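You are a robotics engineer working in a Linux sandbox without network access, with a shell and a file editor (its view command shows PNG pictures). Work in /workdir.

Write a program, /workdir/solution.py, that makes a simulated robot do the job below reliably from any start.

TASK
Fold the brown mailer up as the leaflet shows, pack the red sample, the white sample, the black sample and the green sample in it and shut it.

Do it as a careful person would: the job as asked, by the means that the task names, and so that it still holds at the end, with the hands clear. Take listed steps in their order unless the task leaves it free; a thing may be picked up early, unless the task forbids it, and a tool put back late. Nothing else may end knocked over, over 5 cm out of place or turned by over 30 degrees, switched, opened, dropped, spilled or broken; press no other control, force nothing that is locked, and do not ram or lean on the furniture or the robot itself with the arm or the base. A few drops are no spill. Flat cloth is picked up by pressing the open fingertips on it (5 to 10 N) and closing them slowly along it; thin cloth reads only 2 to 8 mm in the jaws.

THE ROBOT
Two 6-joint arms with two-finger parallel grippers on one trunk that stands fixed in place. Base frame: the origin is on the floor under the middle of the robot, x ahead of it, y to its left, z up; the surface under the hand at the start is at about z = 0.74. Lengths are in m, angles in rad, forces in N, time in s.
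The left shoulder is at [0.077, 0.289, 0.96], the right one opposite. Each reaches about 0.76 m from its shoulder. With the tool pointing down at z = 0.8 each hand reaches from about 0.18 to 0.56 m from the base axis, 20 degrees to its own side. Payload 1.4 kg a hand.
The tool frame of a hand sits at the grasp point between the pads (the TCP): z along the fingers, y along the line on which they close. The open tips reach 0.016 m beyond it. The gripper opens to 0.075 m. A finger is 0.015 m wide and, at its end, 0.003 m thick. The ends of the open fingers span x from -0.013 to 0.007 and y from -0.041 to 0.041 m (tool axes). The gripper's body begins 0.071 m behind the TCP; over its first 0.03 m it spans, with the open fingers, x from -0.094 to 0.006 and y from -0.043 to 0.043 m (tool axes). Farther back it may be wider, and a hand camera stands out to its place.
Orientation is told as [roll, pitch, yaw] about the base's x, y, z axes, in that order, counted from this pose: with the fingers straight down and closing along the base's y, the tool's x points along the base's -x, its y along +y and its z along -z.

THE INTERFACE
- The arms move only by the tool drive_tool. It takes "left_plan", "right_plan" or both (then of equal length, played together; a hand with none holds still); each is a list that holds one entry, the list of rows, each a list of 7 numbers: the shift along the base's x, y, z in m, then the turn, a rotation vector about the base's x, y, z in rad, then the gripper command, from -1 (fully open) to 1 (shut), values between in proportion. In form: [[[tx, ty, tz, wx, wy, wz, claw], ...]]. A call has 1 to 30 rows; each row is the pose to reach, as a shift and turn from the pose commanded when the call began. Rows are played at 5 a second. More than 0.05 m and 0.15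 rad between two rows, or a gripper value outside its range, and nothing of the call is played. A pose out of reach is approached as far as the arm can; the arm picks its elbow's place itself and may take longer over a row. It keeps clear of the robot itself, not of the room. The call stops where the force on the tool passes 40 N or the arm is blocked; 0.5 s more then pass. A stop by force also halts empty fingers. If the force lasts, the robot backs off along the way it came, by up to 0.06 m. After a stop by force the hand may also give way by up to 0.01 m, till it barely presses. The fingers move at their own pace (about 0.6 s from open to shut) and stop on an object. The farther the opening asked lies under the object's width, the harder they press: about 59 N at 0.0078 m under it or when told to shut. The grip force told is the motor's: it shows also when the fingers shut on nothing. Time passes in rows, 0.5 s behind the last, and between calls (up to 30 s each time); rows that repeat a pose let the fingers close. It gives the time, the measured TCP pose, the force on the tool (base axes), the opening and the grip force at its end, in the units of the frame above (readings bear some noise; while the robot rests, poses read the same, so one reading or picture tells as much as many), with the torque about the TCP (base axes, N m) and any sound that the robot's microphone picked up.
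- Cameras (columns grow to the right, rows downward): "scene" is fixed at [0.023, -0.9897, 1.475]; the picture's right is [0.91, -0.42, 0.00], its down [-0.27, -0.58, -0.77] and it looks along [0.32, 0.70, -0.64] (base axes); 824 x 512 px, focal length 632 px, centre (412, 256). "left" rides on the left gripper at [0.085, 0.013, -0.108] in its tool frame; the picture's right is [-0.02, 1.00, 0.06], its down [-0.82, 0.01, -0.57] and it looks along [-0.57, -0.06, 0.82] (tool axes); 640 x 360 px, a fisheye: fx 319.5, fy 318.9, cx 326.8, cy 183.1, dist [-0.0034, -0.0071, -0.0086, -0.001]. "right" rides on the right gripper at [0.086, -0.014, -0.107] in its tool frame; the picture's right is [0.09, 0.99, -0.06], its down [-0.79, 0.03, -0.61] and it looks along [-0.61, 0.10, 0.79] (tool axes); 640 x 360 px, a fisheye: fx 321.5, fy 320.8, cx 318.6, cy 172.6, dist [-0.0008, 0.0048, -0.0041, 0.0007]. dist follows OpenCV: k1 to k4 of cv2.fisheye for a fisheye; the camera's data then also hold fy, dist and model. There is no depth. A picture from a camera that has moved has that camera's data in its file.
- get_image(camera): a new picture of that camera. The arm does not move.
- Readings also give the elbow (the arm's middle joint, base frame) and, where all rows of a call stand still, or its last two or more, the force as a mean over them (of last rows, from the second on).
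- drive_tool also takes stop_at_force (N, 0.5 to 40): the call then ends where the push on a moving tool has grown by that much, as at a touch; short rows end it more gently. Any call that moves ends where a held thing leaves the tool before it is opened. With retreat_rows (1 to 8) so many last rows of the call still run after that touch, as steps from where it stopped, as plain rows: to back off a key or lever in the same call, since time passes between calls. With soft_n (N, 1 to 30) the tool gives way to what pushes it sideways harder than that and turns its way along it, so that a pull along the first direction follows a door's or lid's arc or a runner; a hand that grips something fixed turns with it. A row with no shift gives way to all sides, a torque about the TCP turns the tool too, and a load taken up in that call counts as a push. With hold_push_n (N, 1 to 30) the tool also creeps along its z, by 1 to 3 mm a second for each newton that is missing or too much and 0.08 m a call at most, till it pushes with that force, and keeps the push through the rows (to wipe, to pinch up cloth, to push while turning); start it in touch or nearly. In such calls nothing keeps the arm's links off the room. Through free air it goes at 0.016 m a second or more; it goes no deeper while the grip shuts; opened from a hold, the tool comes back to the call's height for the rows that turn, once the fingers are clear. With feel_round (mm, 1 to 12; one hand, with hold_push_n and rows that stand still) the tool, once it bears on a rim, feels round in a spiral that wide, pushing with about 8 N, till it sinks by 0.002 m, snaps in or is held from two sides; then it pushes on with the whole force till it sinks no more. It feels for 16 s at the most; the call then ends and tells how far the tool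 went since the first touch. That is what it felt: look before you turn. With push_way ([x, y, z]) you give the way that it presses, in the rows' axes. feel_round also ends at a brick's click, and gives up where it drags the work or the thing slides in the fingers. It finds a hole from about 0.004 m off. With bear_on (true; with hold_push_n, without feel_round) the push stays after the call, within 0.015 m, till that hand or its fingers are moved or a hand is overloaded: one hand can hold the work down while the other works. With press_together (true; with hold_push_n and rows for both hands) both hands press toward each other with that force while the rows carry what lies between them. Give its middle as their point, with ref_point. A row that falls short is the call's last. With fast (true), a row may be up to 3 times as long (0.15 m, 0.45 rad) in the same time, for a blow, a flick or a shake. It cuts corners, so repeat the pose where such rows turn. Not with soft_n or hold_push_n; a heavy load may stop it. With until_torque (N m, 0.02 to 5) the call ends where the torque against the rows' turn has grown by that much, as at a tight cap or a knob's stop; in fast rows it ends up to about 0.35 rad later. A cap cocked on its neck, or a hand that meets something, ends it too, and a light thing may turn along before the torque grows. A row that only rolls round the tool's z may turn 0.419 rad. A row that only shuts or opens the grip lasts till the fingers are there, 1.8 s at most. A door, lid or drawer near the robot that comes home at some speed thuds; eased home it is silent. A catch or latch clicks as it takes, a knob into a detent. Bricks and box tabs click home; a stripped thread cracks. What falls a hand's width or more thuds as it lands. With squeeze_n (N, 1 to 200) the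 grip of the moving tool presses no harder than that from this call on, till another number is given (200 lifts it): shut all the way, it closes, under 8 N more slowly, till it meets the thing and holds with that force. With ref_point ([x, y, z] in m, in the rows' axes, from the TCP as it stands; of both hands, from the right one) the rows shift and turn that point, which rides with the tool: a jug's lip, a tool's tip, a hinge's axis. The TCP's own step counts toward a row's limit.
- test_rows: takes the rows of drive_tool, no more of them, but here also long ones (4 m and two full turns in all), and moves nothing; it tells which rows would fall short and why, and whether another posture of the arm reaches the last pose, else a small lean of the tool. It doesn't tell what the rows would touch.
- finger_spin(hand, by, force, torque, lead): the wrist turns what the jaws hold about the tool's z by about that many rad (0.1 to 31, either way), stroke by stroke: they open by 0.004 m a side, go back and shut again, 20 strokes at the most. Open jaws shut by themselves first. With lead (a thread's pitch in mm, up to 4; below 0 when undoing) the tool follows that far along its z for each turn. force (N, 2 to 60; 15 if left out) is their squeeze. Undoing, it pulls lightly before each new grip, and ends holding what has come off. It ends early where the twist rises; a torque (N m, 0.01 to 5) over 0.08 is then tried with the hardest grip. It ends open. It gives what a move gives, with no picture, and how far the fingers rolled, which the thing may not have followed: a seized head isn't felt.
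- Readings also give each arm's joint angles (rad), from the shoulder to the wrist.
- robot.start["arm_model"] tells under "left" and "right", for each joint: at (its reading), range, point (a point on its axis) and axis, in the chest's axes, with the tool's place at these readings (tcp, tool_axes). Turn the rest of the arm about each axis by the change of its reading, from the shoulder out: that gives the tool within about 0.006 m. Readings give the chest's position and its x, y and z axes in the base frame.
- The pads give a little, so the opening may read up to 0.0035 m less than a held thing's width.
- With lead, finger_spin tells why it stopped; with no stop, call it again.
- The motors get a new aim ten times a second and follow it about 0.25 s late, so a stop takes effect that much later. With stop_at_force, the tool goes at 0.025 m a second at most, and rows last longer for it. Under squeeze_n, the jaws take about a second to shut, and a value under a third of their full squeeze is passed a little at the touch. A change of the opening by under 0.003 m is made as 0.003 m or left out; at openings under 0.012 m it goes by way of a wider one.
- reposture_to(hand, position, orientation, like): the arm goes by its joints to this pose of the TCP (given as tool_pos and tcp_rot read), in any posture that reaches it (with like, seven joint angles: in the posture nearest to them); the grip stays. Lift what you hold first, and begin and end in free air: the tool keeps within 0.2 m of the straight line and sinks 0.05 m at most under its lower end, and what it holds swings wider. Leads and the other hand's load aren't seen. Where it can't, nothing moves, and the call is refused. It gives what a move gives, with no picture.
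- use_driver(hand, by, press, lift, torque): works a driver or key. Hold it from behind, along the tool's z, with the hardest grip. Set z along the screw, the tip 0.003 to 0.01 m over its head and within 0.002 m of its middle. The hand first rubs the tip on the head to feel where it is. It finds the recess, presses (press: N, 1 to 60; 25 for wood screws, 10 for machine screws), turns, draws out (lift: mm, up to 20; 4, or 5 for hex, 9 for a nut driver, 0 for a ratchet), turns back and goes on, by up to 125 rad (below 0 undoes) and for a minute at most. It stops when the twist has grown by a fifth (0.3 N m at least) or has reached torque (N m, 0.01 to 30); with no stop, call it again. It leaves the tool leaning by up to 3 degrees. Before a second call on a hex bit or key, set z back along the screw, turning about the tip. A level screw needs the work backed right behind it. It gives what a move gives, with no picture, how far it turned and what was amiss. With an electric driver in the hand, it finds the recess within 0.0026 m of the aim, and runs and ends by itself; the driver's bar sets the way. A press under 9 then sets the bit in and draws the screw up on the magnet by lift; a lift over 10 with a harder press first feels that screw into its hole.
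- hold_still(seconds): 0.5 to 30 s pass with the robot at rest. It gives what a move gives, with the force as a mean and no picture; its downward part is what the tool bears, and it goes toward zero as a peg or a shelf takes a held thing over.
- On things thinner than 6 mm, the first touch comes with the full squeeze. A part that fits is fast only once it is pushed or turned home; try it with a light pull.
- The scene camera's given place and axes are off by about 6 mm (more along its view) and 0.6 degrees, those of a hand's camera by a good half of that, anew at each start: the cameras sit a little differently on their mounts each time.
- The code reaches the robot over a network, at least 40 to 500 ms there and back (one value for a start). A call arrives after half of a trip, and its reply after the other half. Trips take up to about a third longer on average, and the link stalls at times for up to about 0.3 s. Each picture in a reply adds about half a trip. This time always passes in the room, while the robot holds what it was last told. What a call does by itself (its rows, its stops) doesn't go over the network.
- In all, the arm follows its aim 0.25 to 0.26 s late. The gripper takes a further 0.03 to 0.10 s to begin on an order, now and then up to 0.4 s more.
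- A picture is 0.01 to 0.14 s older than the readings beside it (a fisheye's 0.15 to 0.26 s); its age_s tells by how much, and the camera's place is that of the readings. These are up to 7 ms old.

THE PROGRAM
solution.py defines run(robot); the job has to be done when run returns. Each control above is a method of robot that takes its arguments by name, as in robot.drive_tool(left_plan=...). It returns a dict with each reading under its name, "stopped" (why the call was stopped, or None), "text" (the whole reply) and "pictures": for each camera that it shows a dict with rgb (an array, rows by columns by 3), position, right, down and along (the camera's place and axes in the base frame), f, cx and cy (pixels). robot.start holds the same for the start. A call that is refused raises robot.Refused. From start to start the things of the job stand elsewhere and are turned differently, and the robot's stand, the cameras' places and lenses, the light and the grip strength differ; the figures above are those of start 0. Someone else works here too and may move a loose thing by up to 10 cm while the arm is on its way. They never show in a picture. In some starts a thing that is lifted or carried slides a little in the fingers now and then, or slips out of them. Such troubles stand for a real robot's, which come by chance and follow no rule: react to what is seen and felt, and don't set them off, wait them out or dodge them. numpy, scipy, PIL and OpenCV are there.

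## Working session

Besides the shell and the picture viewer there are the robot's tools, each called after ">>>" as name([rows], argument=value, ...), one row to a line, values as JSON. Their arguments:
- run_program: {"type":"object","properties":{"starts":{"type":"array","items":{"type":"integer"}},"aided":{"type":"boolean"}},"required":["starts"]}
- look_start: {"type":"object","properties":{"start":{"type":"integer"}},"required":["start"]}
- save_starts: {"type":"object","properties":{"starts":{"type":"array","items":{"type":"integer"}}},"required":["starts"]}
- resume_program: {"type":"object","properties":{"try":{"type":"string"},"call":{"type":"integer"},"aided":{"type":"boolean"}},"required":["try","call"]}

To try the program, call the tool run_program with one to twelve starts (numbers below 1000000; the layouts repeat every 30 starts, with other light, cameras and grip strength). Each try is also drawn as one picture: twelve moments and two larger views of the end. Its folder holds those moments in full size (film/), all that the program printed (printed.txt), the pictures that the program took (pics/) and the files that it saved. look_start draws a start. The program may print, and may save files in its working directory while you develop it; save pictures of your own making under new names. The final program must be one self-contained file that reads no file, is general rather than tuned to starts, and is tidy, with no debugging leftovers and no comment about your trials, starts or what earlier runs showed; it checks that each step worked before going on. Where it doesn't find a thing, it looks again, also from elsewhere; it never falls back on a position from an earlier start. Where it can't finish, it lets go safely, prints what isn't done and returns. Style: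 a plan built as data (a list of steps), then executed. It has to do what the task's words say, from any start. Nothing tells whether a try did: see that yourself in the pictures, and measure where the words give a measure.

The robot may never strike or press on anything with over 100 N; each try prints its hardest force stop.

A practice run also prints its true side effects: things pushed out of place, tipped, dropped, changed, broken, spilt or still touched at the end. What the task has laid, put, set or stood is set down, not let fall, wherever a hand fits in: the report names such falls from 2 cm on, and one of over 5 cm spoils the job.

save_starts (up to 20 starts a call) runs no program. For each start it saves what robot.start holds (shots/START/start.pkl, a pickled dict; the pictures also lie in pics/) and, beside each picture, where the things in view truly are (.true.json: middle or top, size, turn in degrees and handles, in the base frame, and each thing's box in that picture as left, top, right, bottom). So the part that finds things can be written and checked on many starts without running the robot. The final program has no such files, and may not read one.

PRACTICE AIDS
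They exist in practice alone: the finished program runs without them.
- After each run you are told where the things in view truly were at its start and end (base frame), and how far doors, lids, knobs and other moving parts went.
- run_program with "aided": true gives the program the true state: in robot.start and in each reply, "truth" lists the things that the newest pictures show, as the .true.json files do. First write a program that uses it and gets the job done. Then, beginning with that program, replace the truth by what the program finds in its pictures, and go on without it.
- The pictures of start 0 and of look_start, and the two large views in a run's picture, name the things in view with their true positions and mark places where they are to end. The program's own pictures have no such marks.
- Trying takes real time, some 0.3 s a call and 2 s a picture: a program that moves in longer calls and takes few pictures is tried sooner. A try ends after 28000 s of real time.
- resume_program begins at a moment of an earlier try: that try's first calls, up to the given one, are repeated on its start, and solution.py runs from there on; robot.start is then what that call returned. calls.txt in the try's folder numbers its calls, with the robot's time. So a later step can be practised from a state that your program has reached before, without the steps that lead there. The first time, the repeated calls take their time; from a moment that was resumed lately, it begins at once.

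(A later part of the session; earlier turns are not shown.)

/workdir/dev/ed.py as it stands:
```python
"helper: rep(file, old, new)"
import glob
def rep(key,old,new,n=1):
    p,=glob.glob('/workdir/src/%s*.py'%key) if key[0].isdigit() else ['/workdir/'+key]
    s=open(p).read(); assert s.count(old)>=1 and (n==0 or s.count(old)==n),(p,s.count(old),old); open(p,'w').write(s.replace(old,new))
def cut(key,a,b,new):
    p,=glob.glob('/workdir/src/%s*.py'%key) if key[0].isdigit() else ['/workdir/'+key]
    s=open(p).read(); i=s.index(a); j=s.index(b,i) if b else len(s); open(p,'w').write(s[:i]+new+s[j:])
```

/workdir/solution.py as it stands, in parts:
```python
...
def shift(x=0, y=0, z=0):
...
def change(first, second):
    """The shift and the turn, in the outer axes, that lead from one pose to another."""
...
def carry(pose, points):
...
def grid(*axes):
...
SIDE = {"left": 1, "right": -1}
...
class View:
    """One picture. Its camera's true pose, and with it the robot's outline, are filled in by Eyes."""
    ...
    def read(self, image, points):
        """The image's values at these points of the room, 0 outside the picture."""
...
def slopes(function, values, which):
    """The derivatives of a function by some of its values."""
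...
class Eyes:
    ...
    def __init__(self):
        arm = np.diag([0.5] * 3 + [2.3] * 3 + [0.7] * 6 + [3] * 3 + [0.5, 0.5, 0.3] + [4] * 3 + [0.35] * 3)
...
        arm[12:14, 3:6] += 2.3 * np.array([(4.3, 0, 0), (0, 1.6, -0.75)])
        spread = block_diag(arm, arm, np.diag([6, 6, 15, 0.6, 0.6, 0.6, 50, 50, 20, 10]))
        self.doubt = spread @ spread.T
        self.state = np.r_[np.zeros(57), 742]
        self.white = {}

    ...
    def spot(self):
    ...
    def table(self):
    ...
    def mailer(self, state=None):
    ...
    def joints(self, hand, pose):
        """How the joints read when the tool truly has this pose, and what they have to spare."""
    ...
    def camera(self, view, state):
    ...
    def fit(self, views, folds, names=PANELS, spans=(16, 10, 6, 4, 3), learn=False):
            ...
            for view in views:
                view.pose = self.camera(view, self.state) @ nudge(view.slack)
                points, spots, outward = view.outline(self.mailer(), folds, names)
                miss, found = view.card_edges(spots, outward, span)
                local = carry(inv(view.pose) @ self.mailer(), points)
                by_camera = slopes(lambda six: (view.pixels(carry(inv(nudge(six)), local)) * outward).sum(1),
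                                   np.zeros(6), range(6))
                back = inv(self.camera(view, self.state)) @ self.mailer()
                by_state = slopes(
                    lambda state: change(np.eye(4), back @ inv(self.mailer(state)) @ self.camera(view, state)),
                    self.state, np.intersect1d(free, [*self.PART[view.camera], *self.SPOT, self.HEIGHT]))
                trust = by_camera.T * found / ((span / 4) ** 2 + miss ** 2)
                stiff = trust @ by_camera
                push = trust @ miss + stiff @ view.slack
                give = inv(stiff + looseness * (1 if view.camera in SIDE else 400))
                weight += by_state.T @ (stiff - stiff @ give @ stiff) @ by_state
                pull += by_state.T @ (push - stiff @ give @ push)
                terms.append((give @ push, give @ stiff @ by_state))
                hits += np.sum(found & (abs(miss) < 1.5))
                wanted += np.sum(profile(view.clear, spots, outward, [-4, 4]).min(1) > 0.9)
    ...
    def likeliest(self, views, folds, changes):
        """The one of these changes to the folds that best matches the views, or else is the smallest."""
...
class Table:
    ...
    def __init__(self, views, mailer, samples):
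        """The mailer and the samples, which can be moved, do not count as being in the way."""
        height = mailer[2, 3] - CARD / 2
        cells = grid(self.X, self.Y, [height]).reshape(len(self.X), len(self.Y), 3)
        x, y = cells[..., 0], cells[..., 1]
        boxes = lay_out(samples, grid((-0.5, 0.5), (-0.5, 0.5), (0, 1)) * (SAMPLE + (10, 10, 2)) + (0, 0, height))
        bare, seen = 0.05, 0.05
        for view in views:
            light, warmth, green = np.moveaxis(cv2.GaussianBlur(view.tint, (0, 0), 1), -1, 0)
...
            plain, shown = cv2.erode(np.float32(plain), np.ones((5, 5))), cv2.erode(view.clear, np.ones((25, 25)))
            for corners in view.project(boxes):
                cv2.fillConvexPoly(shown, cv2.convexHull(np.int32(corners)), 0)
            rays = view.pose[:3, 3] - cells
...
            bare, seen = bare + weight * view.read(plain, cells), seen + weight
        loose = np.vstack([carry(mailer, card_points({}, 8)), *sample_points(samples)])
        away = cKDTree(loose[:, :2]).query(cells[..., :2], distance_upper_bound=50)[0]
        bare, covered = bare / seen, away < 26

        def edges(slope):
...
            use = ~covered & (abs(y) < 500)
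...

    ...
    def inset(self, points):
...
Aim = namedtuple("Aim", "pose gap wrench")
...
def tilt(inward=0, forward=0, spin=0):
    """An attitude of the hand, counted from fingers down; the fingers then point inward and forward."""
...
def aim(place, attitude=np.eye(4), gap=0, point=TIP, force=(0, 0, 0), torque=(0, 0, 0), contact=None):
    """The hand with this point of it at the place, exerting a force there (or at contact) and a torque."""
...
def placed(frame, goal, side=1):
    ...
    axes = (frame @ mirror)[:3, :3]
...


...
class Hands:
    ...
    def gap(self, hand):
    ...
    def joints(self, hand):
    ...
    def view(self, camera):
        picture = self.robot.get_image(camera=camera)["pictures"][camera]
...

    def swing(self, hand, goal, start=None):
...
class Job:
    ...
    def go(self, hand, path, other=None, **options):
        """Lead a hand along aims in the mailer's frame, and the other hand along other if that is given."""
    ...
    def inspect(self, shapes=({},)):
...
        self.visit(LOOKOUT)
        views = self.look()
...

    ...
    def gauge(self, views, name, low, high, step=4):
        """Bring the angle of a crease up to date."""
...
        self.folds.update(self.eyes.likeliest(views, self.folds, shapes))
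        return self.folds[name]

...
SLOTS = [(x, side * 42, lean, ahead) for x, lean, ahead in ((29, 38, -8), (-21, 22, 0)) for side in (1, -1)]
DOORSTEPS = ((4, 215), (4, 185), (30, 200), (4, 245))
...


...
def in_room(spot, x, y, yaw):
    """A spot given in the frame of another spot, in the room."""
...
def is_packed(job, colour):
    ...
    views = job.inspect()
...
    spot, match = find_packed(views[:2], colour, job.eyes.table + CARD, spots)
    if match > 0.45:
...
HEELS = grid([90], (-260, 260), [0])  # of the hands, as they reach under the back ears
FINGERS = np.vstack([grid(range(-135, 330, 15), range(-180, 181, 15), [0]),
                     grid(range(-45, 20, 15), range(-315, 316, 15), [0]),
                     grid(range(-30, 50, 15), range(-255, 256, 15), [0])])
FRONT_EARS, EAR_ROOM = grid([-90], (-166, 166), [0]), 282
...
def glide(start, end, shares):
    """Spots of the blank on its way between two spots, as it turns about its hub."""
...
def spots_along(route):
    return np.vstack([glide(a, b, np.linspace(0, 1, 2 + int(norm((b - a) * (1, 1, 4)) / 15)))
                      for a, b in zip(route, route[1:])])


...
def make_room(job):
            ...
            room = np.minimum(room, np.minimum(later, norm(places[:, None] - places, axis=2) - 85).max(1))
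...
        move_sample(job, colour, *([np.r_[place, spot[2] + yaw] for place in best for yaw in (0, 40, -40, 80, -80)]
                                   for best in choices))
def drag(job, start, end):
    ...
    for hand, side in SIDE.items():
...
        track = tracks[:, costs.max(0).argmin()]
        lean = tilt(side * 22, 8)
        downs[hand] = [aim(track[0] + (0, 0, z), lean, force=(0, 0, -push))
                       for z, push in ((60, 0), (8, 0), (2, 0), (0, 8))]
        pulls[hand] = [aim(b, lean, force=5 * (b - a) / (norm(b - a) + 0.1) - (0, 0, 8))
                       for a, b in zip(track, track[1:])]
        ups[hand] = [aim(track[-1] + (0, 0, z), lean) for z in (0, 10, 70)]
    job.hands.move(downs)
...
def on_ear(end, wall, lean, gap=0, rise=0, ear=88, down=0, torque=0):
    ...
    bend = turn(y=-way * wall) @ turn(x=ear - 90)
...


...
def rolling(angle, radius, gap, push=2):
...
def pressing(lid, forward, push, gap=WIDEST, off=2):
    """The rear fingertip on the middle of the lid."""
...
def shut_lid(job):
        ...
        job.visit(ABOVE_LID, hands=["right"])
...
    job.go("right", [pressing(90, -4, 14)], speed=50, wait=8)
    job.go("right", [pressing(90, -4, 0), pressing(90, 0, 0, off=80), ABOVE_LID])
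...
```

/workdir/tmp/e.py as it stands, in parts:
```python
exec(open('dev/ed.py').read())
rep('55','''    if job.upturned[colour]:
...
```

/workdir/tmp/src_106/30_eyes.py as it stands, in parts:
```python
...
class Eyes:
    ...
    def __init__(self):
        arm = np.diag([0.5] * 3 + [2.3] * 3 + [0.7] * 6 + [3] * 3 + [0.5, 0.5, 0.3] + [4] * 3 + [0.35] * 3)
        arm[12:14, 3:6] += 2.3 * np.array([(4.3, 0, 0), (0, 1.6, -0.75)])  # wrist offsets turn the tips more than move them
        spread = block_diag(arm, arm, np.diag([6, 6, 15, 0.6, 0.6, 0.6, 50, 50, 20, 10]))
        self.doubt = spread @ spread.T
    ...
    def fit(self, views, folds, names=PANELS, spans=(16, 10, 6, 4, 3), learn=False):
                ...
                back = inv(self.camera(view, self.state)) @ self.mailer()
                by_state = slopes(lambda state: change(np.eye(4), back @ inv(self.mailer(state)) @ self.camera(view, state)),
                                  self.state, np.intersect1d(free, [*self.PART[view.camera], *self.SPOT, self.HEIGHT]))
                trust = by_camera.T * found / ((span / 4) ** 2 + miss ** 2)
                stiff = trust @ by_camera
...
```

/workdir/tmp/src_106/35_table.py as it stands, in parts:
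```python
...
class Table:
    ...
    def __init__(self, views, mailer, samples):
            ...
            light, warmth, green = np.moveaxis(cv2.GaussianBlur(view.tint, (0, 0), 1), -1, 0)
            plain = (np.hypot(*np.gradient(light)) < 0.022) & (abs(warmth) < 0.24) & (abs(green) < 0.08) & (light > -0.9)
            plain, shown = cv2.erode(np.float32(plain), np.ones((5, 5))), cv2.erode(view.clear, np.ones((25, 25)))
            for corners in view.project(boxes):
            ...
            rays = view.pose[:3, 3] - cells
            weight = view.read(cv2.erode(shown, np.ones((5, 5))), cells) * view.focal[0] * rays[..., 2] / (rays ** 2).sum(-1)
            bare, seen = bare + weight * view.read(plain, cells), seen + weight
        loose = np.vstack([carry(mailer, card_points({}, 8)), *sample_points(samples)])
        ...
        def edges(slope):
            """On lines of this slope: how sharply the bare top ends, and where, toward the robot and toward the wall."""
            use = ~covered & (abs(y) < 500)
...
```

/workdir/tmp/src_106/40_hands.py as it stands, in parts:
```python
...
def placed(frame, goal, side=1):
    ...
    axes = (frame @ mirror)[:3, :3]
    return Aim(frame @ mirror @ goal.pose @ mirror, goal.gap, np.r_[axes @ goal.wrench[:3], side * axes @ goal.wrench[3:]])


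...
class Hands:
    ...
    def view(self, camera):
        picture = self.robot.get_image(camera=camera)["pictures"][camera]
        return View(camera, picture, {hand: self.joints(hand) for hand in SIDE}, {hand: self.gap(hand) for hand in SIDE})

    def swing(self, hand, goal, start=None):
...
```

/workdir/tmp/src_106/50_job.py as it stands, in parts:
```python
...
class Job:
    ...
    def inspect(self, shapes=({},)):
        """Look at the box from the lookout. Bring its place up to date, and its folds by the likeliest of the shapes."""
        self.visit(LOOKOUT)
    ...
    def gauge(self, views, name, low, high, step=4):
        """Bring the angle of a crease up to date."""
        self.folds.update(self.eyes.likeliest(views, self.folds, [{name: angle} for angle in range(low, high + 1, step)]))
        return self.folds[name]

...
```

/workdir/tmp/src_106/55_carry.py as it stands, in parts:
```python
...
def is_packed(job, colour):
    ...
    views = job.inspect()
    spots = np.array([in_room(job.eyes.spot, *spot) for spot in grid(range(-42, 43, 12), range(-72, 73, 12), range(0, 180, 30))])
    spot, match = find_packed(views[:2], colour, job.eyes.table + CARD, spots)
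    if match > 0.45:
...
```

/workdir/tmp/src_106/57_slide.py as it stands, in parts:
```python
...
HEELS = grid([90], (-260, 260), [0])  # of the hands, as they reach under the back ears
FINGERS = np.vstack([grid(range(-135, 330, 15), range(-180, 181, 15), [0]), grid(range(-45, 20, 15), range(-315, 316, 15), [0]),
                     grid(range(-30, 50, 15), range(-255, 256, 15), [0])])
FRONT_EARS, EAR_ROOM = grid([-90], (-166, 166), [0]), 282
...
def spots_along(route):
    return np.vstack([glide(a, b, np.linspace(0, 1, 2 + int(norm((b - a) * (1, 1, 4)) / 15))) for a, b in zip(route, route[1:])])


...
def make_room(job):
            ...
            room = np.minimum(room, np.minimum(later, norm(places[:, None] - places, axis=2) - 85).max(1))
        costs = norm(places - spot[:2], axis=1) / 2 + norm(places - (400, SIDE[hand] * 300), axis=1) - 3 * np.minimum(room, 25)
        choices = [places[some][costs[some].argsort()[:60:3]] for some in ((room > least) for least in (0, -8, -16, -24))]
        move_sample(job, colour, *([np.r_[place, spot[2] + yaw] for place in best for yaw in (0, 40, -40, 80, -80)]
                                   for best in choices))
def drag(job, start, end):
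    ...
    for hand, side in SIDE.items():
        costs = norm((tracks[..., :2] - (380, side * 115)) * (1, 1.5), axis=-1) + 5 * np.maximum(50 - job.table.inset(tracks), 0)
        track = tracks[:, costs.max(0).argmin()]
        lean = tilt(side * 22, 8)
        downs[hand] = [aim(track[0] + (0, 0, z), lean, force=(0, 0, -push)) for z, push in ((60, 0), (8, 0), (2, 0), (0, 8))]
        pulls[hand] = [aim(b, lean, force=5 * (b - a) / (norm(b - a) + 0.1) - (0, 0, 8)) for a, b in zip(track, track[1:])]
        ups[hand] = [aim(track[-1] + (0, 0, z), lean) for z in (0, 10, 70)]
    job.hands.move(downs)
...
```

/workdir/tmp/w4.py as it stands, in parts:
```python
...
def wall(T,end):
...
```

```bash
cd /workdir && cat src/60_fold.py src/70_lid.py; cat src/80_plan.py
```

```text
# ---------------------------------------------------------------- folding the box

EARS = {"front": (-90, -11), "back": (82, 20)}  # where the finger meets each, and the hand's lean
OVER_EARS = aim((-80, 125, 160), tilt(0, -6, -10), WIDEST)


def pin(place, attitude, force):
    return [aim((*place, z), attitude, force=(0, 0, -push)) for z, push in ((80, 0), (8, 0), (2, 0), (2, force))]


def pin_blank(job, hand):
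    """Hold the blank down with this hand, unless it does so already, and see where it lies."""
    if job.hands.aims[hand].wrench[2] > -20:
        job.visit(LOOKOUT, hands=[OTHER[hand]])
        job.go(hand, pin((0, 30), tilt(25), 24))
        job.locate(job.look([OTHER[hand], "scene"]), lying_flat(job))


def lying_flat(job):
    return [name for name, pose in panel_poses(job.folds).items() if np.allclose(pose, np.eye(4))]


def round_crease(x, y, z, angle, radius, inward, push=0, down=0, rise=0, lean=0, gap=0, point=(2, -3, 16)):
    """A fingertip on a circle about a crease that runs along x, pushing toward the crease."""
    return aim((x, y + radius * cos(angle), z + radius * sin(angle) + rise), tilt(inward, lean), gap, point,
               (0, -push * cos(angle), -down - push * sin(angle)))


def pry(at, length, inward, follow, top, rise):
    """Push on a flat panel's cut edge, and lift it by friction while the finger tips along with it."""
    path = [at(0, length + 7, inward, rise=height) for height in (60, 25, 10, 3)]
    for out, push, down in ((6, 0, 2), (0, 5, 2.5), (0, 2, 6), (0, 6, 5)):
        path += [at(0, length + out, inward, push, down)] * 3
    path += [at(0, length, inward, 6, 1), at(2, length, inward, 6)]
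    return path + [at(angle, length, inward - follow * angle, 6, rise=rise * min(1, angle / 30))
                   for angle in np.linspace(7, top, 6)]


def fold_ear(job, hand, end):
    """Pry an ear off the table, slide under it and fold it right over, so that it springs back to upright."""
    pin_blank(job, OTHER[hand])
    x, lean = EARS[end]
    edge = partial(round_crease, x, 100, -CARD / 2, lean=4 * (end == "back"))

    def under(angle, radius=44, down=0, point=(2, -3, 16)):
        return round_crease(x, 100, 0, angle, radius, np.interp(angle, (30, 110), (45, 0)), 0, down, 0, lean, 0, point)

    job.go(hand, pry(edge, 60, 3, 0.46, 50, 0)
           + [edge(50, 73, -20), edge(25, 76, 20, lean=max(lean, 0)), under(7, 74, point=(2, 3, 16))])
    job.go(hand, [under(5, 66), under(6, 58), under(8, 50), under(17, 47),
                  *map(under, (35, 60, 85, 110, 135, 152, 161, 166, 169)), under(171, down=1.5), under(172, down=3.5),
                  *[under(174, down=6)] * 3, *map(under, (160, 135, 110)), under(100, 80)])
    job.folds[f"{hand} {end} ear"] = 88


def ear_stands(job, hand, end):
    job.visit(OVER_EARS, hands=[hand])
    return job.gauge(job.look([hand, "scene"]), f"{hand} {end} ear", 0, 104, 8) > 60


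def curl_side(job, hand):
    """Bend the end of a side up a little, so that a finger can get under it later."""
    pin_blank(job, OTHER[hand])
    edge = partial(round_crease, -30, 168, -CARD / 2, gap=WIDEST, point=(2, WIDEST / 2, 16))
    job.go(hand, pry(edge, 66, 6, 0.6, 62, 8), wait=1)
    job.go(hand, [edge(62, 80, -31, rise=8), edge(40, 96, 0, rise=40)])
    job.folds[f"{hand} top"] = 8


def side_curls(job, hand):
    job.visit(LOOKOUT, hands=[hand])
    return job.gauge(job.look([hand, "scene"]), f"{hand} top", 0, 30, 2) > 8


def on_ear(end, wall, lean, gap=0, rise=0, ear=88, down=0, torque=0):
    """The fingers on an upright ear of the front or back wall, by which they turn that wall."""
    way, reach, height = (1, 48, 35) if end == "back" else (-1, 28, 42)
    bend = turn(y=-way * wall) @ turn(x=ear - 90)
    return aim(carry(shift(64 * way, 100) @ bend, (reach * way, 0, height)), bend @ tilt(0, lean), gap, (0, 0, 4 + rise),
               (0, 0, -down), (0, -way * torque, 0))


# The hand's lean against the wall, the angle to bend the wall to, and the seconds there.
FRONT_STROKES = [(10, 40, 2), (38, 68, 2), (60, 88, 8)]
HOLDING_LEAN = -35
HOLDING_ANGLE = 85  # of the back wall; if it leans inward, the side catches on the lid's wing


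def kept(end, angle, seconds):
    """The angle that a wall keeps after it was held at this one. The lid weighs on the back wall."""
    return (angle - (8 if end == "front" else 20)) * np.interp(seconds, (2, 8), (0.58, 0.63))


def ear_pose(job, end, wall, lean):
    return placed(job.eyes.mailer(), on_ear(end, wall, lean), SIDE["right"]).pose


def joint_margin(job, end, wall, lean):
    return job.eyes.joints("right", ear_pose(job, end, wall, lean))[1]


def back_lean(job):
    """The least lean against the back wall with which the hand reaches its ear."""
    wall = job.folds["back"]
    stretch = sum(joint_margin(job, "back", wall, more - wall) < 4 for more in range(-3, 20))
    return max(stretch - 3 - wall, HOLDING_LEAN)


def lift_wall(job, end, lean, top, seconds):
    start = job.folds[end]
    at = partial(on_ear, end, lean=lean)
    ear = 76 if end == "back" else 72
    job.go("right", [on_ear(end, start, lean + 7 * (end == "back"), 30, 45), at(start, gap=30)] + [at(start)] * 3)
    job.holds_card("right", f"{end} ear")
    job.go("right", [at(start + (top - start) * share, ear=88 + (ear - 88) * min(1, 1.5 * share), down=3, torque=220)
                     for share in np.linspace(0.1, 1, 5)], wait=seconds)


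def crease_wall(job, end, lean, top, seconds):
    lift_wall(job, end, lean, top, seconds)
    rest = job.folds[end] = kept(end, top, seconds)
    at = partial(on_ear, end, rest, lean)
    job.go("right", [on_ear(end, (top + rest) / 2, lean, ear=82), at(), at(30), at(30), at(30, 30)])


def crease_walls(job):
    """Bend the front and back walls up by their right ears, in strokes that the arm has room for."""
    job.go("right", [aim((-90, 120, 120), gap=30)])
    for lean, top, seconds in FRONT_STROKES:
        if job.folds["front"] < kept("front", top, seconds) - 8:
            poses = [ear_pose(job, "front", job.folds["front"], lean - less) for less in range(15)]
            lean -= sum(job.eyes.before_trunk("right", pose, 30) < -2 for pose in poses)
            top -= sum(joint_margin(job, "front", top - less, lean) < 4 for less in range(10))
            crease_wall(job, "front", lean, top, seconds)
    for _ in range(4):
        lean = back_lean(job)
        if lean > HOLDING_LEAN + 1:
            crease_wall(job, "back", lean, min(62 - lean, 86), 3)


def on_ears(wall, rise=0, push=0, down=0):
    """The slanting edge of one open finger on the front ear."""
    place = carry(shift(-64, 100, rise) @ turn(y=wall), (-58, 0, 26))
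    return aim(place, tilt(42, 0, 90), 66, (-16, 36.5, -3.3), (push, 0, -down))


def across_ears(gap):
    """The slanting edges of both fingers on the ears of the upright walls, which follow the gap by friction."""
    return aim((0, 100, 58), tilt(42, 0, 90), gap, (-16, 0, -3.3), (0, 0, -20))


def stand_walls(job):
    """Stand both walls up, and leave the left hand holding them by their ears."""
    lean = back_lean(job)
    lift_wall(job, "back", lean, HOLDING_ANGLE, 0)
    back = partial(on_ear, "back", HOLDING_ANGLE, lean)
    job.go("right", [back(ear=76, down=12, torque=220)])
    job.go("left", [aim((-12, 8, z), tilt(22, 24)) for z in (2, 100)] + [aim((-40, 100, 120), tilt(30, 0, 45), 66)])
    for push in (4, 5, 6):
        job.go("left", [on_ears(55, 35)], wait=0.2)
        expected = round(job.folds["front"])
        slant = job.gauge(job.look(["left"]), "front", expected - 3, expected + 3, 1) - 1
        job.go("left", [on_ears(slant, 12), on_ears(slant, 5), on_ears(slant, 2), on_ears(slant + 1, 0, push / 2, 3),
                        on_ears(slant + 4, 0, push, 6), on_ears(slant + 16, 0, push, 9), on_ears(78, 0, push - 1, 11),
                        on_ears(86, 0, 1.5, 13), on_ears(90, 0, 0, 14)], wait=0.4)
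        if norm(job.hands.shortfall("left")[:2]) < 12:
            break
        job.go("left", [on_ears(80), on_ears(70, 35)])
    else:
        raise Trouble("the front wall does not come up")
    job.go("left", [across_ears(66), across_ears(62)], wait=0.4)
    job.go("right", [back(ear=80), back(ear=95), back(ear=92), back(30, ear=92), back(30, ear=92), back(30, 50, ear=92),
                     aim((-8, 200, 125), tilt(20, 30))])
    job.folds.update(front=90, back=90)
    views = job.look(["left"])
    for end in EARS:
        need(job.gauge(views, end, 30, 90, 20) > 80, f"the {end} wall has sprung back")


def astride(gap, z, y=99.7, down=0, x=22):
    """The fingers on both faces of a side. They slant, so that the palm meets its top as they near the floor."""
    return aim((x, y, z), tilt(0, 44), gap, force=(0, 0, -down), contact=(6, 0, -50))


def pushing(y, z, inward, lean, gap=0, force=(0, 0, 0)):
    """The tip of the inner finger at a place beside or over a side."""
    return aim((-8, y, z), tilt(inward) @ tilt(0, lean), gap, (2, -gap / 2 - 2, 15), force)


def raising(angle, radius, *rest):
    return pushing(103 + radius * cos(angle) + 2 * sin(angle), radius * sin(angle) - 2 * cos(angle), *rest)


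def rolling(angle, radius, gap, push=2):
    return pushing(98 + radius * cos(angle) + 2 * sin(angle), 65 + radius * sin(angle) - 2 * cos(angle), 0, 27, gap,
                   (0, -push * sin(angle), push * cos(angle)))


def side_folds(hand, *angles):
    return {f"{hand} {part}": angle for part, angle in zip(("outer", "top", "inner"), angles)}


def roll_side(job, hand):
    """Raise a side, roll it over the ears, pinch it flat and press its tabs home."""
    path = [pushing(*row, 10) for row in ((244, 110, 12), (243, 18, 12), (242, 10, 14), (240, 7, 16), (230, 7, 22),
                                          (220, 7, 26))]
    path += [raising(*row) for row in ((18.5, 113, 28, 10), (40, 105, 32, 20), (65, 98, 25, 27, 20),
                                       (80, 102, 15, 27, 45), (92, 106, 8, 27, 70))]
    job.go(hand, path + [rolling(115, 42, 75), rolling(140, 42, 75), rolling(160, 42, 75), rolling(180, 44, 72)])
    job.go(hand, [rolling(200, 46, 65), rolling(220, 48, 52), rolling(235, 52, 42, 0),
                  astride(36, 16, 88, 2), astride(34, 10, 90, 5)], speed=55, wait=0.4)
    job.hands.heard = ""
    for press, span in ((14, 70), (16, 73), (18, 67), (18, 71), (18, 71)):
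        job.go(hand, [astride(0, 11, down=2)], wait=1)
        if 5 < job.hands.gap(hand) < 16:
            job.go(hand, [astride(0, 11, down=2)] * 4 + [astride(0, 7, down=6), astride(0, 7, down=press)], wait=0.8,
                   squeeze=7)
            job.go(hand, [astride(13, 7, down=press)], wait=0.8)  # the tabs spring inward to their slots
            if "click" in job.hands.heard:
                break
        job.go(hand, [astride(13, 9), *[astride(22, 9, 95)] * 2, astride(22, 9, 95, 5)], wait=0.4, squeeze=FULL_SQUEEZE)
        if hand == "right":  # the walls that the other hand holds may be nipping the side
            job.go("left", [across_ears(span)], wait=0.4)
    else:
        job.go(hand, [rolling(*row, 0) for row in ((235, 52, 42), (220, 48, 52), (200, 46, 65), (180, 44, 75), (130, 60, 75))])
        raise Trouble(f"the tabs of the {hand} side have not clicked home")
    job.folds.update(side_folds(hand, 90, 90, 90))
    leave_side(job, hand)


def leave_side(job, hand):
    job.go(hand, [astride(13, 8, down=2), *[astride(30, 8, 97)] * 2, astride(30, 85, 97)], squeeze=FULL_SQUEEZE)


def lock_first_side(job):
    need(job.folds["right inner"] < 45, "the right side has sprung back half rolled")
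    job.visit(LOOKOUT)
    job.go("left", pin((-12, 8), tilt(22, 24), 15))
    crease_walls(job)
    stand_walls(job)
    roll_side(job, "right")
    job.go("left", [on_ears(90), on_ears(90, 30), aim((-20, 180, 120), tilt(22, 10, 45))])


def lock_second_side(job):
    need(job.folds["left inner"] < 45, "the left side has sprung back half rolled")
    if abs(job.eyes.spot[2]) > 9:
        berth_box(job, 2)
    job.go("right", [astride(36, 90), astride(36, 20), astride(36, 12), astride(0, 12)], wait=0.8, squeeze=SQUEEZE)
    job.go("right", [astride(0, 7, down=6), astride(0, 7, down=13)])
    job.hands.squeeze = FULL_SQUEEZE
    roll_side(job, "left")
    leave_side(job, "right")


def side_stands(hand, job):
    """Tell a locked side from one that lies flat or has sprung half open; the walls spring back with the first."""
    slants = grid((0, 18, 35, 51), (0, 20, 32, 44)) if hand == "right" else [(90, 90)]
    loose = [{**side_folds(hand, *angles), "front": front, "back": back}
             for angles in ((0, 16, 6), (12, 18, 28), (14, 34, 64), (48, 38, 62)) for front, back in slants]
    job.inspect(loose + [{**side_folds(hand, 90, 90, 90), "front": 90, "back": 90}])
    return job.folds[f"{hand} outer"] > 80


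CLEAR_OF_TRUNK = 372  # the least x in the room for fingers astride a side


def at_berth(job, leeway):
    return all(abs(job.eyes.spot - job.berth) < leeway * np.array([5, 10, 2.5]))


def berth_box(job, leeway=1):
    """Take the box by a side and slide it to where both hands reach its lid."""
    for slides in range(5):
        if at_berth(job, leeway + max(slides - 1, 0) / 3):
            return
        at = partial(astride, x=np.clip(CLEAR_OF_TRUNK - min(job.eyes.spot[0], job.berth[0]), -14, 22))
        hand = "left" if job.eyes.spot[1] + job.berth[1] > 0 and job.folds["left outer"] > 80 else "right"
        job.visit(HOME, np.eye(4), [OTHER[hand]])
        job.go(hand, [at(40, 100), at(40, 38), at(0, 38)], wait=0.8, squeeze=SQUEEZE)
        job.eyes.state[Eyes.SPOT] = job.berth
        job.go(hand, [at(0, 39)], speed=60, wait=0.2)
        job.go(hand, [at(40, 38)] * 3 + [at(40, 100)], squeeze=FULL_SQUEEZE)
        job.inspect()
    raise Trouble("the box does not follow the hand")


# ---------------------------------------------------------------- shutting the lid

LID_HINGE, LID = shift(64, 0, 63.2), 124.3
FLAP_KEEPS = 44  # the angle to which the flap springs back
TUCK_AT, FORK = 40, 62
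ABOVE_LID = aim((-20, 110, 190), tilt(20, 8, -70), WIDEST)


def at_lid(before, y, up, inward, gap, forward=0, front_finger=False, force=(0, 0, 0), torque=0):
    """The hand coming from the side at the upright lid, its jaws closing across the lid."""
    return aim(carry(LID_HINGE, (-before, y, up)), tilt(inward, forward, 90), gap,
               (2, front_finger * (gap / 2 + 1.5), 15), force, (0, torque, 0))


def on_lid(gap=0, y=77, down=0, torque=0):
    return at_lid(0, y, 70, 65, gap, force=(0, 0, -down), torque=torque)


def on_flap(angle, gap=0, reach=28, y=52, down=0, torque=0):
    return at_lid(reach * sin(angle), y, LID + reach * cos(angle), 55, gap, angle, force=(0, 0, -down),
                  torque=down * reach * sin(angle) - torque)


def over_wing(before, gap=WIDEST):
    return at_lid(before, 120, 135, 50, gap)


def behind_wing(angle, radius, gap, off=3, push=0):
    return at_lid(radius * sin(angle) - off * cos(angle), 92 + radius * cos(angle) + off * sin(angle), 68,
                  np.interp(angle, (30, 110), (48, 60)), gap, 0, True, (-push * cos(angle), -push * sin(angle), 0))


def fold_wing(job, hand):
    """Push a wing round and pinch it against the lid for a moment, so that it springs back to square."""
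    at = behind_wing
    job.go(hand, [over_wing(0, 16), over_wing(-27, 16), at(0, 44, 16, 18)])
    job.go(hand, [at(0, 44, 26), at(10, 44, 40, push=2.5), at(30, 44, 60, push=2.5), at(50, 44, 75, push=2.5)], speed=60)
    job.go(hand, [at(70, 44, 70, push=3), at(90, 44, 60, push=3), at(105, 42, 50, push=3), at(120, 42, 40, push=1.5),
                  at(135, 42, 33), at(150, 40, 23)], speed=60)
    job.go(hand, [at(180, 35, 0, 1.5)], wait=0.6)
    pinched = job.hands.gap(hand)
    job.go(hand, [at(150, 40, 26), at(120, 42, 46), at(95, 42, 60), at(60, 60, 75)])
    need(3.5 < pinched < 14, f"the {hand} wing was not folded over")
    job.folds[f"{hand} wing"] = 92


def grip_flap(job):
    at = partial(on_flap, job.folds["flap"])
    job.go("right", [at(60, 35, 120), at(60), at(60), at()], wait=0.6)
    job.holds_card("right", "flap")


def crease_lid(job):
    """Fold the right wing, the flap and the left wing; the hand that is not folding steadies the lid."""
    berth_box(job, 3)
    job.visit(over_wing(70))
    bent = partial(on_flap, FLAP_KEEPS)
    if job.folds["flap"]:
        grip_flap(job)
        job.go("right", [bent(down=6)])
    else:
        job.go("left", [over_wing(0, 60), on_lid(60, 95), on_lid(60)], wait=0.2)
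        job.go("left", [on_lid()], wait=0.6)
        job.holds_card("left", "lid")
        job.go("left", [on_lid(down=6)])
        fold_wing(job, "right")
        grip_flap(job)
        job.go("right", [on_flap(angle, torque=200) for angle in (15, 35, 55, 75, 84)], [on_lid(down=6, torque=200)],
               wait=3)
        job.go("right", [on_flap(65, torque=100), bent()], [on_lid(down=6)])
        job.folds["flap"] = FLAP_KEEPS
        job.go("right", [bent(down=6)], [on_lid(), on_lid(40), on_lid(40), on_lid(50, 100)])
    fold_wing(job, "left")
    job.go("right", [bent(), bent(50), bent(50), bent(50, 35, 120), over_wing(90)], [over_wing(90)])


def lid_creased(job):
    job.gauge(job.inspect(), "lid", -6, 6, 2)
    return all(job.folds[name] for name in ("right wing", "flap", "left wing"))


def on_rim(rise, out=0, down=0):
    return aim((-28, 100 + out, 64.5 + rise), tilt(55, 0, 90), 50, (-2, 0, 16), (0, 0, -down))


def tucking(lid, flap, forward, bend=0, close=0, off=2):
    """The front fingertip on the flap, with the force that gives the torques bend at the flap and close at the lid."""
    frame = LID_HINGE @ turn(y=-lid) @ shift(z=LID) @ turn(y=-flap)
    across = bend / TUCK_AT
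    along = (close - across * (TUCK_AT + LID * cos(flap))) / (LID * sin(flap))
    return aim(carry(frame, (off, 0, TUCK_AT)), tilt(26, forward, -90), FORK, (4, -FORK / 2 - 1, 16),
               frame[:3, :3] @ (-across, 0, along))


def pressing(lid, forward, push, gap=WIDEST, off=2):
    """The rear fingertip on the middle of the lid."""
    frame = LID_HINGE @ turn(y=-lid)
    return aim(carry(frame, (off, 0, LID / 2)), tilt(26, forward, -90), gap, (4, gap / 2 + 1, 16),
               frame[:3, :3] @ (-push, 0, 0))


def forking(lid, bend, push=3.7):
    """The front fingertip on the bent flap and the rear one on the lid, each pushing square on its panel."""
    front = tucking(lid, 112, lid - 51, bend, -bend / 6)
    return front._replace(wrench=front.wrench + pressing(lid, lid - 51, push, FORK).wrench)


def tuck_flap(job):
    """Lead the lid down by its flap and bend that on the way, so that it comes down behind the front wall."""
    job.go("left", [on_rim(70, 22), on_rim(25, 18), on_rim(12), on_rim(6), on_rim(2), on_rim(0), on_rim(0, down=15)])
    need(job.hands.shortfall("left")[2] < 15, "the fingers have slipped off the rim")
    job.visit(aim((-20, 110, 265), tilt(20, 15, -45), WIDEST), hands=["right"])
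    lid, flap = job.folds["lid"], job.folds["flap"]
    job.go("right", [tucking(lid, flap, 8, off=30), tucking(lid, flap, 8, off=12)])
    job.go("right", [tucking(lid + (48 - lid) * down, flap + (110 - flap) * bent, *rest) for down, bent, *rest in (
        (0, 0, 8), (0.29, 0.06, 6, 60, 190), (0.46, 0.33, 3, 120, 200), (0.62, 0.55, 0, 170, 200),
        (0.81, 0.77, 0, 185, 200), (1, 1, 2, 200, 200))], speed=50)
    for bend in (225, 265, 305, 350):
        job.go("right", [forking(54, bend)], speed=50)
        if job.hands.shortfall("right") @ job.eyes.mailer()[:3, :3] @ (cos(14), 0, -sin(14)) < 2:
            break
    else:
        raise Trouble("the flap does not bend")
    job.go("right", [forking(62, bend), forking(73, bend, 4.5)], speed=50)
    job.go("right", [pressing(76, 14, 4.5), pressing(80, 6, 5), pressing(85, 0, 5)], speed=50)
    job.go("right", [pressing(90, -4, 6)], [on_rim(0), on_rim(15, 20), on_rim(60, 25)], speed=80)


def shut_lid(job):
    if job.folds["flap"] < 88:
        tuck_flap(job)
    else:
        job.visit(ABOVE_LID, hands=["right"])
        job.go("right", [pressing(job.folds["lid"], 0, 0, off=off) for off in (50, 20, 2)] + [pressing(90, -4, 6)], speed=50)
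    job.go("right", [pressing(90, -4, 14)], speed=50, wait=8)
    job.go("right", [pressing(90, -4, 0), pressing(90, 0, 0, off=80), ABOVE_LID])


def lid_is_shut(job):
    tucked = [{"lid": lid, "flap": np.interp(lid, (64, 78, 91), (102, 99, 89))} for lid in range(64, 93, 2)]
    untucked = [{"lid": lid, "flap": flap} for lid, flap in grid(range(0, 67, 6), range(30, 81, 10))]
    job.inspect(tucked + untucked)
    return job.folds["lid"] > 85


# ---------------------------------------------------------------- the plan

Step = namedtuple("Step", "name act check arguments", defaults=[None, ()])
TRIES = 8


def make_plan():
    plan = [Step("find the mailer and the samples", survey),
            Step("move samples out of the way", make_room),
            Step("slide the mailer between the hands", slide_blank),
            Step("look at the mailer closely", calibrate)]
    for hand in SIDE:
        plan += [Step(f"fold the {hand} {end} ear", fold_ear, ear_stands, (hand, end)) for end in EARS]
        plan += [Step(f"curl the {hand} side", curl_side, side_curls, (hand,))]
    plan += [Step("stand the walls up and lock the right side", lock_first_side, partial(side_stands, "right")),
             Step("lock the left side", lock_second_side, partial(side_stands, "left")),
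             Step("set the box straight for packing", berth_box)]
    plan += [Step(f"pack the {colour} sample", pack, is_packed, (colour,)) for colour in COLOURS]
    return plan + [Step("set the box straight for shutting", berth_box),
                   Step("fold the wings and the flap", crease_lid, lid_creased),
                   Step("shut the lid", shut_lid, lid_is_shut)]


def carry_out(job, step):
    """Do a step and check it. After trouble let go, see how things stand and try again."""
    for attempt in range(TRIES):
        try:
            if not (attempt and step.check and step.check(job, *step.arguments)):
                step.act(job, *step.arguments)
                need(not step.check or step.check(job, *step.arguments), "it does not look done")
            return True
        except Trouble as trouble:
            print(f"{step.name}: {trouble}")
            job.let_go()
    return False


def run(robot):
    job, plan = Job(robot), make_plan()
    for index, step in enumerate(plan):
        if not carry_out(job, step):
            print("Not done:", "; ".join(step.name for step in plan[index:]))
            return
    print("The mailer is folded, packed and shut.")
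```

```bash
cd /workdir && rm -rf tmp/src_106 && cp -r src tmp/src_106 && cat > tmp/wrap1.py <<'EOF'
exec(open('dev/ed.py').read())
rep('30', """        arm[12:14, 3:6] += 2.3 * np.array([(4.3, 0, 0), (0, 1.6, -0.75)])  # wrist offsets turn the tips more than move them
""", """        # The wrist's offsets turn the fingertips more than they move them.
        arm[12:14, 3:6] += 2.3 * np.array([(4.3, 0, 0), (0, 1.6, -0.75)])
""")
rep('30', """                by_state = slopes(lambda state: change(np.eye(4), back @ inv(self.mailer(state)) @ self.camera(view, state)),
                                  self.state, np.intersect1d(free, [*self.PART[view.camera], *self.SPOT, self.HEIGHT]))
""", """                by_state = slopes(
                    lambda state: change(np.eye(4), back @ inv(self.mailer(state)) @ self.camera(view, state)),
                    self.state, np.intersect1d(free, [*self.PART[view.camera], *self.SPOT, self.HEIGHT]))
""")
rep('35', """            plain = (np.hypot(*np.gradient(light)) < 0.022) & (abs(warmth) < 0.24) & (abs(green) < 0.08) & (light > -0.9)
""", """            even = np.hypot(*np.gradient(light)) < 0.022
            plain = even & (abs(warmth) < 0.24) & (abs(green) < 0.08) & (light > -0.9)
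""")
rep('35', """            weight = view.read(cv2.erode(shown, np.ones((5, 5))), cells) * view.focal[0] * rays[..., 2] / (rays ** 2).sum(-1)
""", """            sharpness = view.focal[0] * rays[..., 2] / (rays ** 2).sum(-1)
            weight = view.read(cv2.erode(shown, np.ones((5, 5))), cells) * sharpness
""")
rep('35', '''"""On lines of this slope: how sharply the bare top ends, and where, toward the robot and toward the wall."""''',
 '''"""How sharply the bare top ends on lines of this slope, and where it ends near by and far off."""''')
rep('40', """    return Aim(frame @ mirror @ goal.pose @ mirror, goal.gap, np.r_[axes @ goal.wrench[:3], side * axes @ goal.wrench[3:]])
""", """    wrench = np.r_[axes @ goal.wrench[:3], side * axes @ goal.wrench[3:]]
    return Aim(frame @ mirror @ goal.pose @ mirror, goal.gap, wrench)
""")
rep('40', """        return View(camera, picture, {hand: self.joints(hand) for hand in SIDE}, {hand: self.gap(hand) for hand in SIDE})
""", """        joints, gaps = {hand: self.joints(hand) for hand in SIDE}, {hand: self.gap(hand) for hand in SIDE}
        return View(camera, picture, joints, gaps)
""")
rep('50', '''"""Look at the box from the lookout. Bring its place up to date, and its folds by the likeliest of the shapes."""''',
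 '''"""Look at the box. Bring its place up to date, and its folds by the likeliest of the shapes."""''')
rep('50', """        self.folds.update(self.eyes.likeliest(views, self.folds, [{name: angle} for angle in range(low, high + 1, step)]))
""", """        shapes = [{name: angle} for angle in range(low, high + 1, step)]
        self.folds.update(self.eyes.likeliest(views, self.folds, shapes))
""")
rep('55', """    spots = np.array([in_room(job.eyes.spot, *spot) for spot in grid(range(-42, 43, 12), range(-72, 73, 12), range(0, 180, 30))])
""", """    spots = np.array([in_room(job.eyes.spot, *spot) for spot in INSIDE])
""")
rep('55', """DOORSTEPS = ((4, 215), (4, 185), (30, 200), (4, 245))
""", """DOORSTEPS = ((4, 215), (4, 185), (30, 200), (4, 245))
INSIDE = grid(range(-42, 43, 12), range(-72, 73, 12), range(0, 180, 30))
""")
rep('57', """FINGERS = np.vstack([grid(range(-135, 330, 15), range(-180, 181, 15), [0]), grid(range(-45, 20, 15), range(-315, 316, 15), [0]),
""", """FINGERS = np.vstack([grid(range(-135, 330, 15), range(-180, 181, 15), [0]),
                     grid(range(-45, 20, 15), range(-315, 316, 15), [0]),
""")
rep('57', """    return np.vstack([glide(a, b, np.linspace(0, 1, 2 + int(norm((b - a) * (1, 1, 4)) / 15))) for a, b in zip(route, route[1:])])
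""", """    return np.vstack([glide(a, b, np.linspace(0, 1, 2 + int(norm((b - a) * (1, 1, 4)) / 15)))
                      for a, b in zip(route, route[1:])])
""")
rep('57', """        costs = norm(places - spot[:2], axis=1) / 2 + norm(places - (400, SIDE[hand] * 300), axis=1) - 3 * np.minimum(room, 25)
        choices = [places[some][costs[some].argsort()[:60:3]] for some in ((room > least) for least in (0, -8, -16, -24))]
""", """        costs = (norm(places - spot[:2], axis=1) / 2 + norm(places - (400, SIDE[hand] * 300), axis=1)
                 - 3 * np.minimum(room, 25))
        choices = [places[room > least][costs[room > least].argsort()[:60:3]] for least in (0, -8, -16, -24)]
""")
rep('57', """        costs = norm((tracks[..., :2] - (380, side * 115)) * (1, 1.5), axis=-1) + 5 * np.maximum(50 - job.table.inset(tracks), 0)
""", """        costs = (norm((tracks[..., :2] - (380, side * 115)) * (1, 1.5), axis=-1)
                 + 5 * np.maximum(50 - job.table.inset(tracks), 0))
""")
rep('57', """        downs[hand] = [aim(track[0] + (0, 0, z), lean, force=(0, 0, -push)) for z, push in ((60, 0), (8, 0), (2, 0), (0, 8))]
        pulls[hand] = [aim(b, lean, force=5 * (b - a) / (norm(b - a) + 0.1) - (0, 0, 8)) for a, b in zip(track, track[1:])]
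""", """        downs[hand] = [aim(track[0] + (0, 0, z), lean, force=(0, 0, -push))
                       for z, push in ((60, 0), (8, 0), (2, 0), (0, 8))]
        pulls[hand] = [aim(b, lean, force=5 * (b - a) / (norm(b - a) + 0.1) - (0, 0, 8))
                       for a, b in zip(track, track[1:])]
""")
rep('60', """    return aim(carry(shift(64 * way, 100) @ bend, (reach * way, 0, height)), bend @ tilt(0, lean), gap, (0, 0, 4 + rise),
               (0, 0, -down), (0, -way * torque, 0))
""", """    place = carry(shift(64 * way, 100) @ bend, (reach * way, 0, height))
    return aim(place, bend @ tilt(0, lean), gap, (0, 0, 4 + rise), (0, 0, -down), (0, -way * torque, 0))
""")
rep('60', """        job.go(hand, [rolling(*row, 0) for row in ((235, 52, 42), (220, 48, 52), (200, 46, 65), (180, 44, 75), (130, 60, 75))])
""", """        job.go(hand, [rolling(*row, 0)
                      for row in ((235, 52, 42), (220, 48, 52), (200, 46, 65), (180, 44, 75), (130, 60, 75))])
""")
rep('70', """    job.go(hand, [at(0, 44, 26), at(10, 44, 40, push=2.5), at(30, 44, 60, push=2.5), at(50, 44, 75, push=2.5)], speed=60)
""", """    job.go(hand, [at(0, 44, 26), at(10, 44, 40, push=2.5), at(30, 44, 60, push=2.5), at(50, 44, 75, push=2.5)],
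           speed=60)
""")
rep('70', """        job.go("right", [pressing(job.folds["lid"], 0, 0, off=off) for off in (50, 20, 2)] + [pressing(90, -4, 6)], speed=50)
""", """        approach = [pressing(job.folds["lid"], 0, 0, off=off) for off in (50, 20, 2)]
        job.go("right", approach + [pressing(90, -4, 6)], speed=50)
""")
EOF
python tmp/wrap1.py && awk 'length>120{print FILENAME":"FNR": "$0}' src/*.py; cat dev/build; dev/build && python -c "import ast;ast.parse(open('solution.py').read())" && wc -l solution.py
```

```text
#!/usr/bin/env python
"build [final] [last=N] [first=N] [from=RUNDIR:CALL] [extra.py ...]"
import sys,glob,pickle,zlib,base64,os
os.chdir('/workdir'); A=dict(a.split('=') for a in sys.argv[1:] if '=' in a)
s=''.join(open(f).read() for f in sorted(glob.glob('src/[0-9]*.py')))
if 'final' not in sys.argv:
    blob,first,n=None,0,0
    if 'from' in A:
        d,n=A['from'].split(':'); n=int(n); d,=glob.glob('runs/%s*'%d) if '_' not in d else ['runs/'+d]; first,b=pickle.load(open(d+'/states.pkl','rb'))[n]; blob=base64.b64encode(zlib.compress(b)).decode(); print('resume',d,n,'step',first)
    s+='\n_BLOB,_FIRST,_LAST,_N0=%r,%d,%s,%d\n'%(blob,int(A.get('first',first)),int(A['last'])+1 if 'last' in A else None,n)+open('dev/hook.py').read()+''.join(open(a).read() for a in sys.argv[1:] if a.endswith('.py'))
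compile(s,'solution.py','exec'); open('solution.py','w').write(s)
1914 solution.py
```

```bash
cd /workdir && dev/build final && wc -l solution.py && cat dev/hook.py | head -120
```

```text
1821 solution.py


# ================================================================ development hook
import pickle as _pk, base64 as _b64, time as _time, zlib as _z, traceback as _tb
np.set_printoptions(precision=1, suppress=True, linewidth=200)
_OUT = []
def say(*a):
    _OUT.append(" ".join(map(str, a))); open("out.txt", "w").write("\n".join(_OUT) + "\n")
_print = print
def print(*a):
    say("!!", *[str(x)[:90] for x in a]); _print(*[str(x)[:70] for x in a])
_ABBR = {"front wall": "F", "back wall": "B", "lid": "LID", "tuck flap": "TK"}
for _h in SIDE:
    for _k, _v in (("lid wing", "W"), ("front ear", "fe"), ("back ear", "be"), ("outer wall", "O"), ("wall top", "T"), ("inner wall", "I")):
        _ABBR[f"{_h} {_k}"] = _h[0] + _v
class _Spy:
    def __init__(s, robot):
        s.r, s.start, s.Refused, s.n, s.T, s.age, s.log, s.t = robot, robot.start, robot.Refused, _N0, {}, {}, [], 0; s.note("start", {**robot.start, "text": ""})
    def note(s, name, d):
        for t in d.get("truth", []): s.T[t["name"]] = t; s.age[t["name"]] = s.n
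        s.t = d.get("time_s", s.t)
        e = {k: v for k, v in d.items() if k not in ("pictures", "arm_model")}; e["n"] = s.n; e["call"] = name
        e["where"] = " ".join([f.name for f in _tb.extract_stack() if "solution" in f.filename and f.name not in ("note", "g", "play", "move", "go", "view", "run", "carry_out", "<listcomp>", "<dictcomp>")][-1:])
        e["pictures"] = {c: {**p, "rgb": cv2.imencode(".jpg", np.uint8(p["rgb"]), [1, 97, cv2.IMWRITE_JPEG_SAMPLING_FACTOR, cv2.IMWRITE_JPEG_SAMPLING_FACTOR_444])[1]} for c, p in (d.get("pictures") or {}).items()}
        j = getattr(s, "job", None)
        if j: e.update(state=j.eyes.state.copy(), folds=dict(j.folds), white=dict(j.eyes.white))
        s.log.append(e)
        for line in d.get("text", "").split("\n"):
            if re.search("heard|leant|out of reach|stopped in", line): say("   #%d" % s.n, line[:80])
    def __getattr__(s, name):
        f = getattr(s.r, name)
        def g(**k):
            d = f(**k); s.n += 1; s.note(name, d); return d
        return g
def _true(job, name="brown mailer"):
    t = job.hands.robot.T.get(name)
    return None if t is None else np.r_[np.multiply(t["centre"][:2], 1000), wrap(t["yaw"] + 90 * (name == "brown mailer")), t["centre"][2] * 1000]
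def _status(job, tag):
    r = job.hands.robot; t = _true(job); o = "#%d %.0fs %s | %s" % (r.n, r.t, tag, np.int32(np.round(job.eyes.state[-4:])))
    if t is not None and r.n - r.age["brown mailer"] < 4: d = job.eyes.state[-4:] - t; d[2] = wrap(d[2]); o += " err%s" % d
    A = {a: round(r.T["brown mailer " + k]["now"]) for k, a in _ABBR.items() if r.n - r.age.get("brown mailer " + k, -9) < 4}
    o += "".join(" %s%d" % (a, v) for a, v in A.items() if abs(v - _SEEN.get(a, 0)) > 2)
    _SEEN.update({a: v for a, v in A.items() if abs(v - _SEEN.get(a, 0)) > 2}); say(o)
_SEEN = {}
def peek(job, tag, cameras=("scene",)):
    for c in cameras: job.hands.robot.get_image(camera=c)
    _status(job, "  ." + tag + " g%.0f/%.0f" % (job.hands.gap("left"), job.hands.gap("right")))
def _wrap(cls, name, after):
    f = getattr(cls, name)
    def g(self, *a, **k):
        out = f(self, *a, **k); after(self, out, *a, **k); return out
    setattr(cls, name, g)
def _after_spy(job, out, views, colour, *a, **k):
    t = _true(job, colour + " sample"); s = job.samples.get(colour)
    if not out or t is None or norm(s[:2] - t[:2]) > 8 or abs(wrap(s[2] - t[2], 180)) > 5: say("   spy", colour, out, s, "true", t)
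def _after_fit(eyes, out, *a, **k):
    if out < 0.7: say("   fit %.2f" % out, eyes.spot)
def _after_gauge(job, out, views, name, *a, **k):
    key = {"front": "front wall", "back": "back wall", "flap": "tuck flap"}.get(name, name.replace("outer", "outer wall").replace("top", "wall top").replace("inner", "inner wall").replace("wing", "lid wing"))
    t = job.hands.robot.T.get("brown mailer " + key)
    if t is None or abs(t["now"] - out) > 6: say("   gauge", name, out, "true", t and t["now"])
_wrap(Job, "spy", _after_spy); _wrap(Eyes, "fit", _after_fit); _wrap(Job, "gauge", _after_gauge)
def _freeze(job):
    d = {k: v for k, v in vars(job).items() if k not in ("eyes", "hands", "table")}
    h = {k: v for k, v in vars(job.hands).items() if k not in ("robot", "eyes", "reading")}; h["aims"] = {k: tuple(v) for k, v in h["aims"].items()}
    t = job.table and {k: np.float16(v) if k == "distances" else v for k, v in vars(job.table).items() if k != "bare"}
    return _pk.dumps((d, vars(job.eyes), h, t))
def _thaw(job, blob):
    d, e, h, t = _pk.loads(blob); vars(job).update(d); vars(job.eyes).update(e); job.hands.move({k: [Aim(*v)] for k, v in h["aims"].items()})
    if t: job.table = Table.__new__(Table); vars(job.table).update(t); job.table.distances = np.float64(job.table.distances)
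_STATES = {}
def mark(job, index):
    _STATES[job.hands.robot.n] = index, _freeze(job)
class _Halt(BaseException): pass
_Job0, _plan0, _carry0, _run0 = Job, make_plan, carry_out, run
def Job(robot):
    job = robot.job = _Job0(robot)
    if _BLOB: _thaw(job, _z.decompress(_b64.b64decode(_BLOB)))
    return job
def make_plan():
    return _plan0()[_FIRST:_LAST]
def carry_out(job, step):
    names = [s.name for s in _plan0()]; index = names.index(step.name) if step.name in names else -1
    mark(job, index); ok = _carry0(job, step); _status(job, "%d %s" % (index, step.name[:24])); mark(job, index + 1); return ok
def run(robot):
    spy = _Spy.__new__(_Spy); spy.job = None; spy.__init__(robot); t0 = _time.time()
    try: _run0(spy)
    except _Halt: say("halt")
    except Exception: say(_tb.format_exc()[-900:])
    say("real %.0fs cpu %.0fs" % (_time.time() - t0, _time.process_time()))
    _pk.dump(spy.log, open("log.pkl", "wb")); _pk.dump(_STATES, open("states.pkl", "wb"))
```

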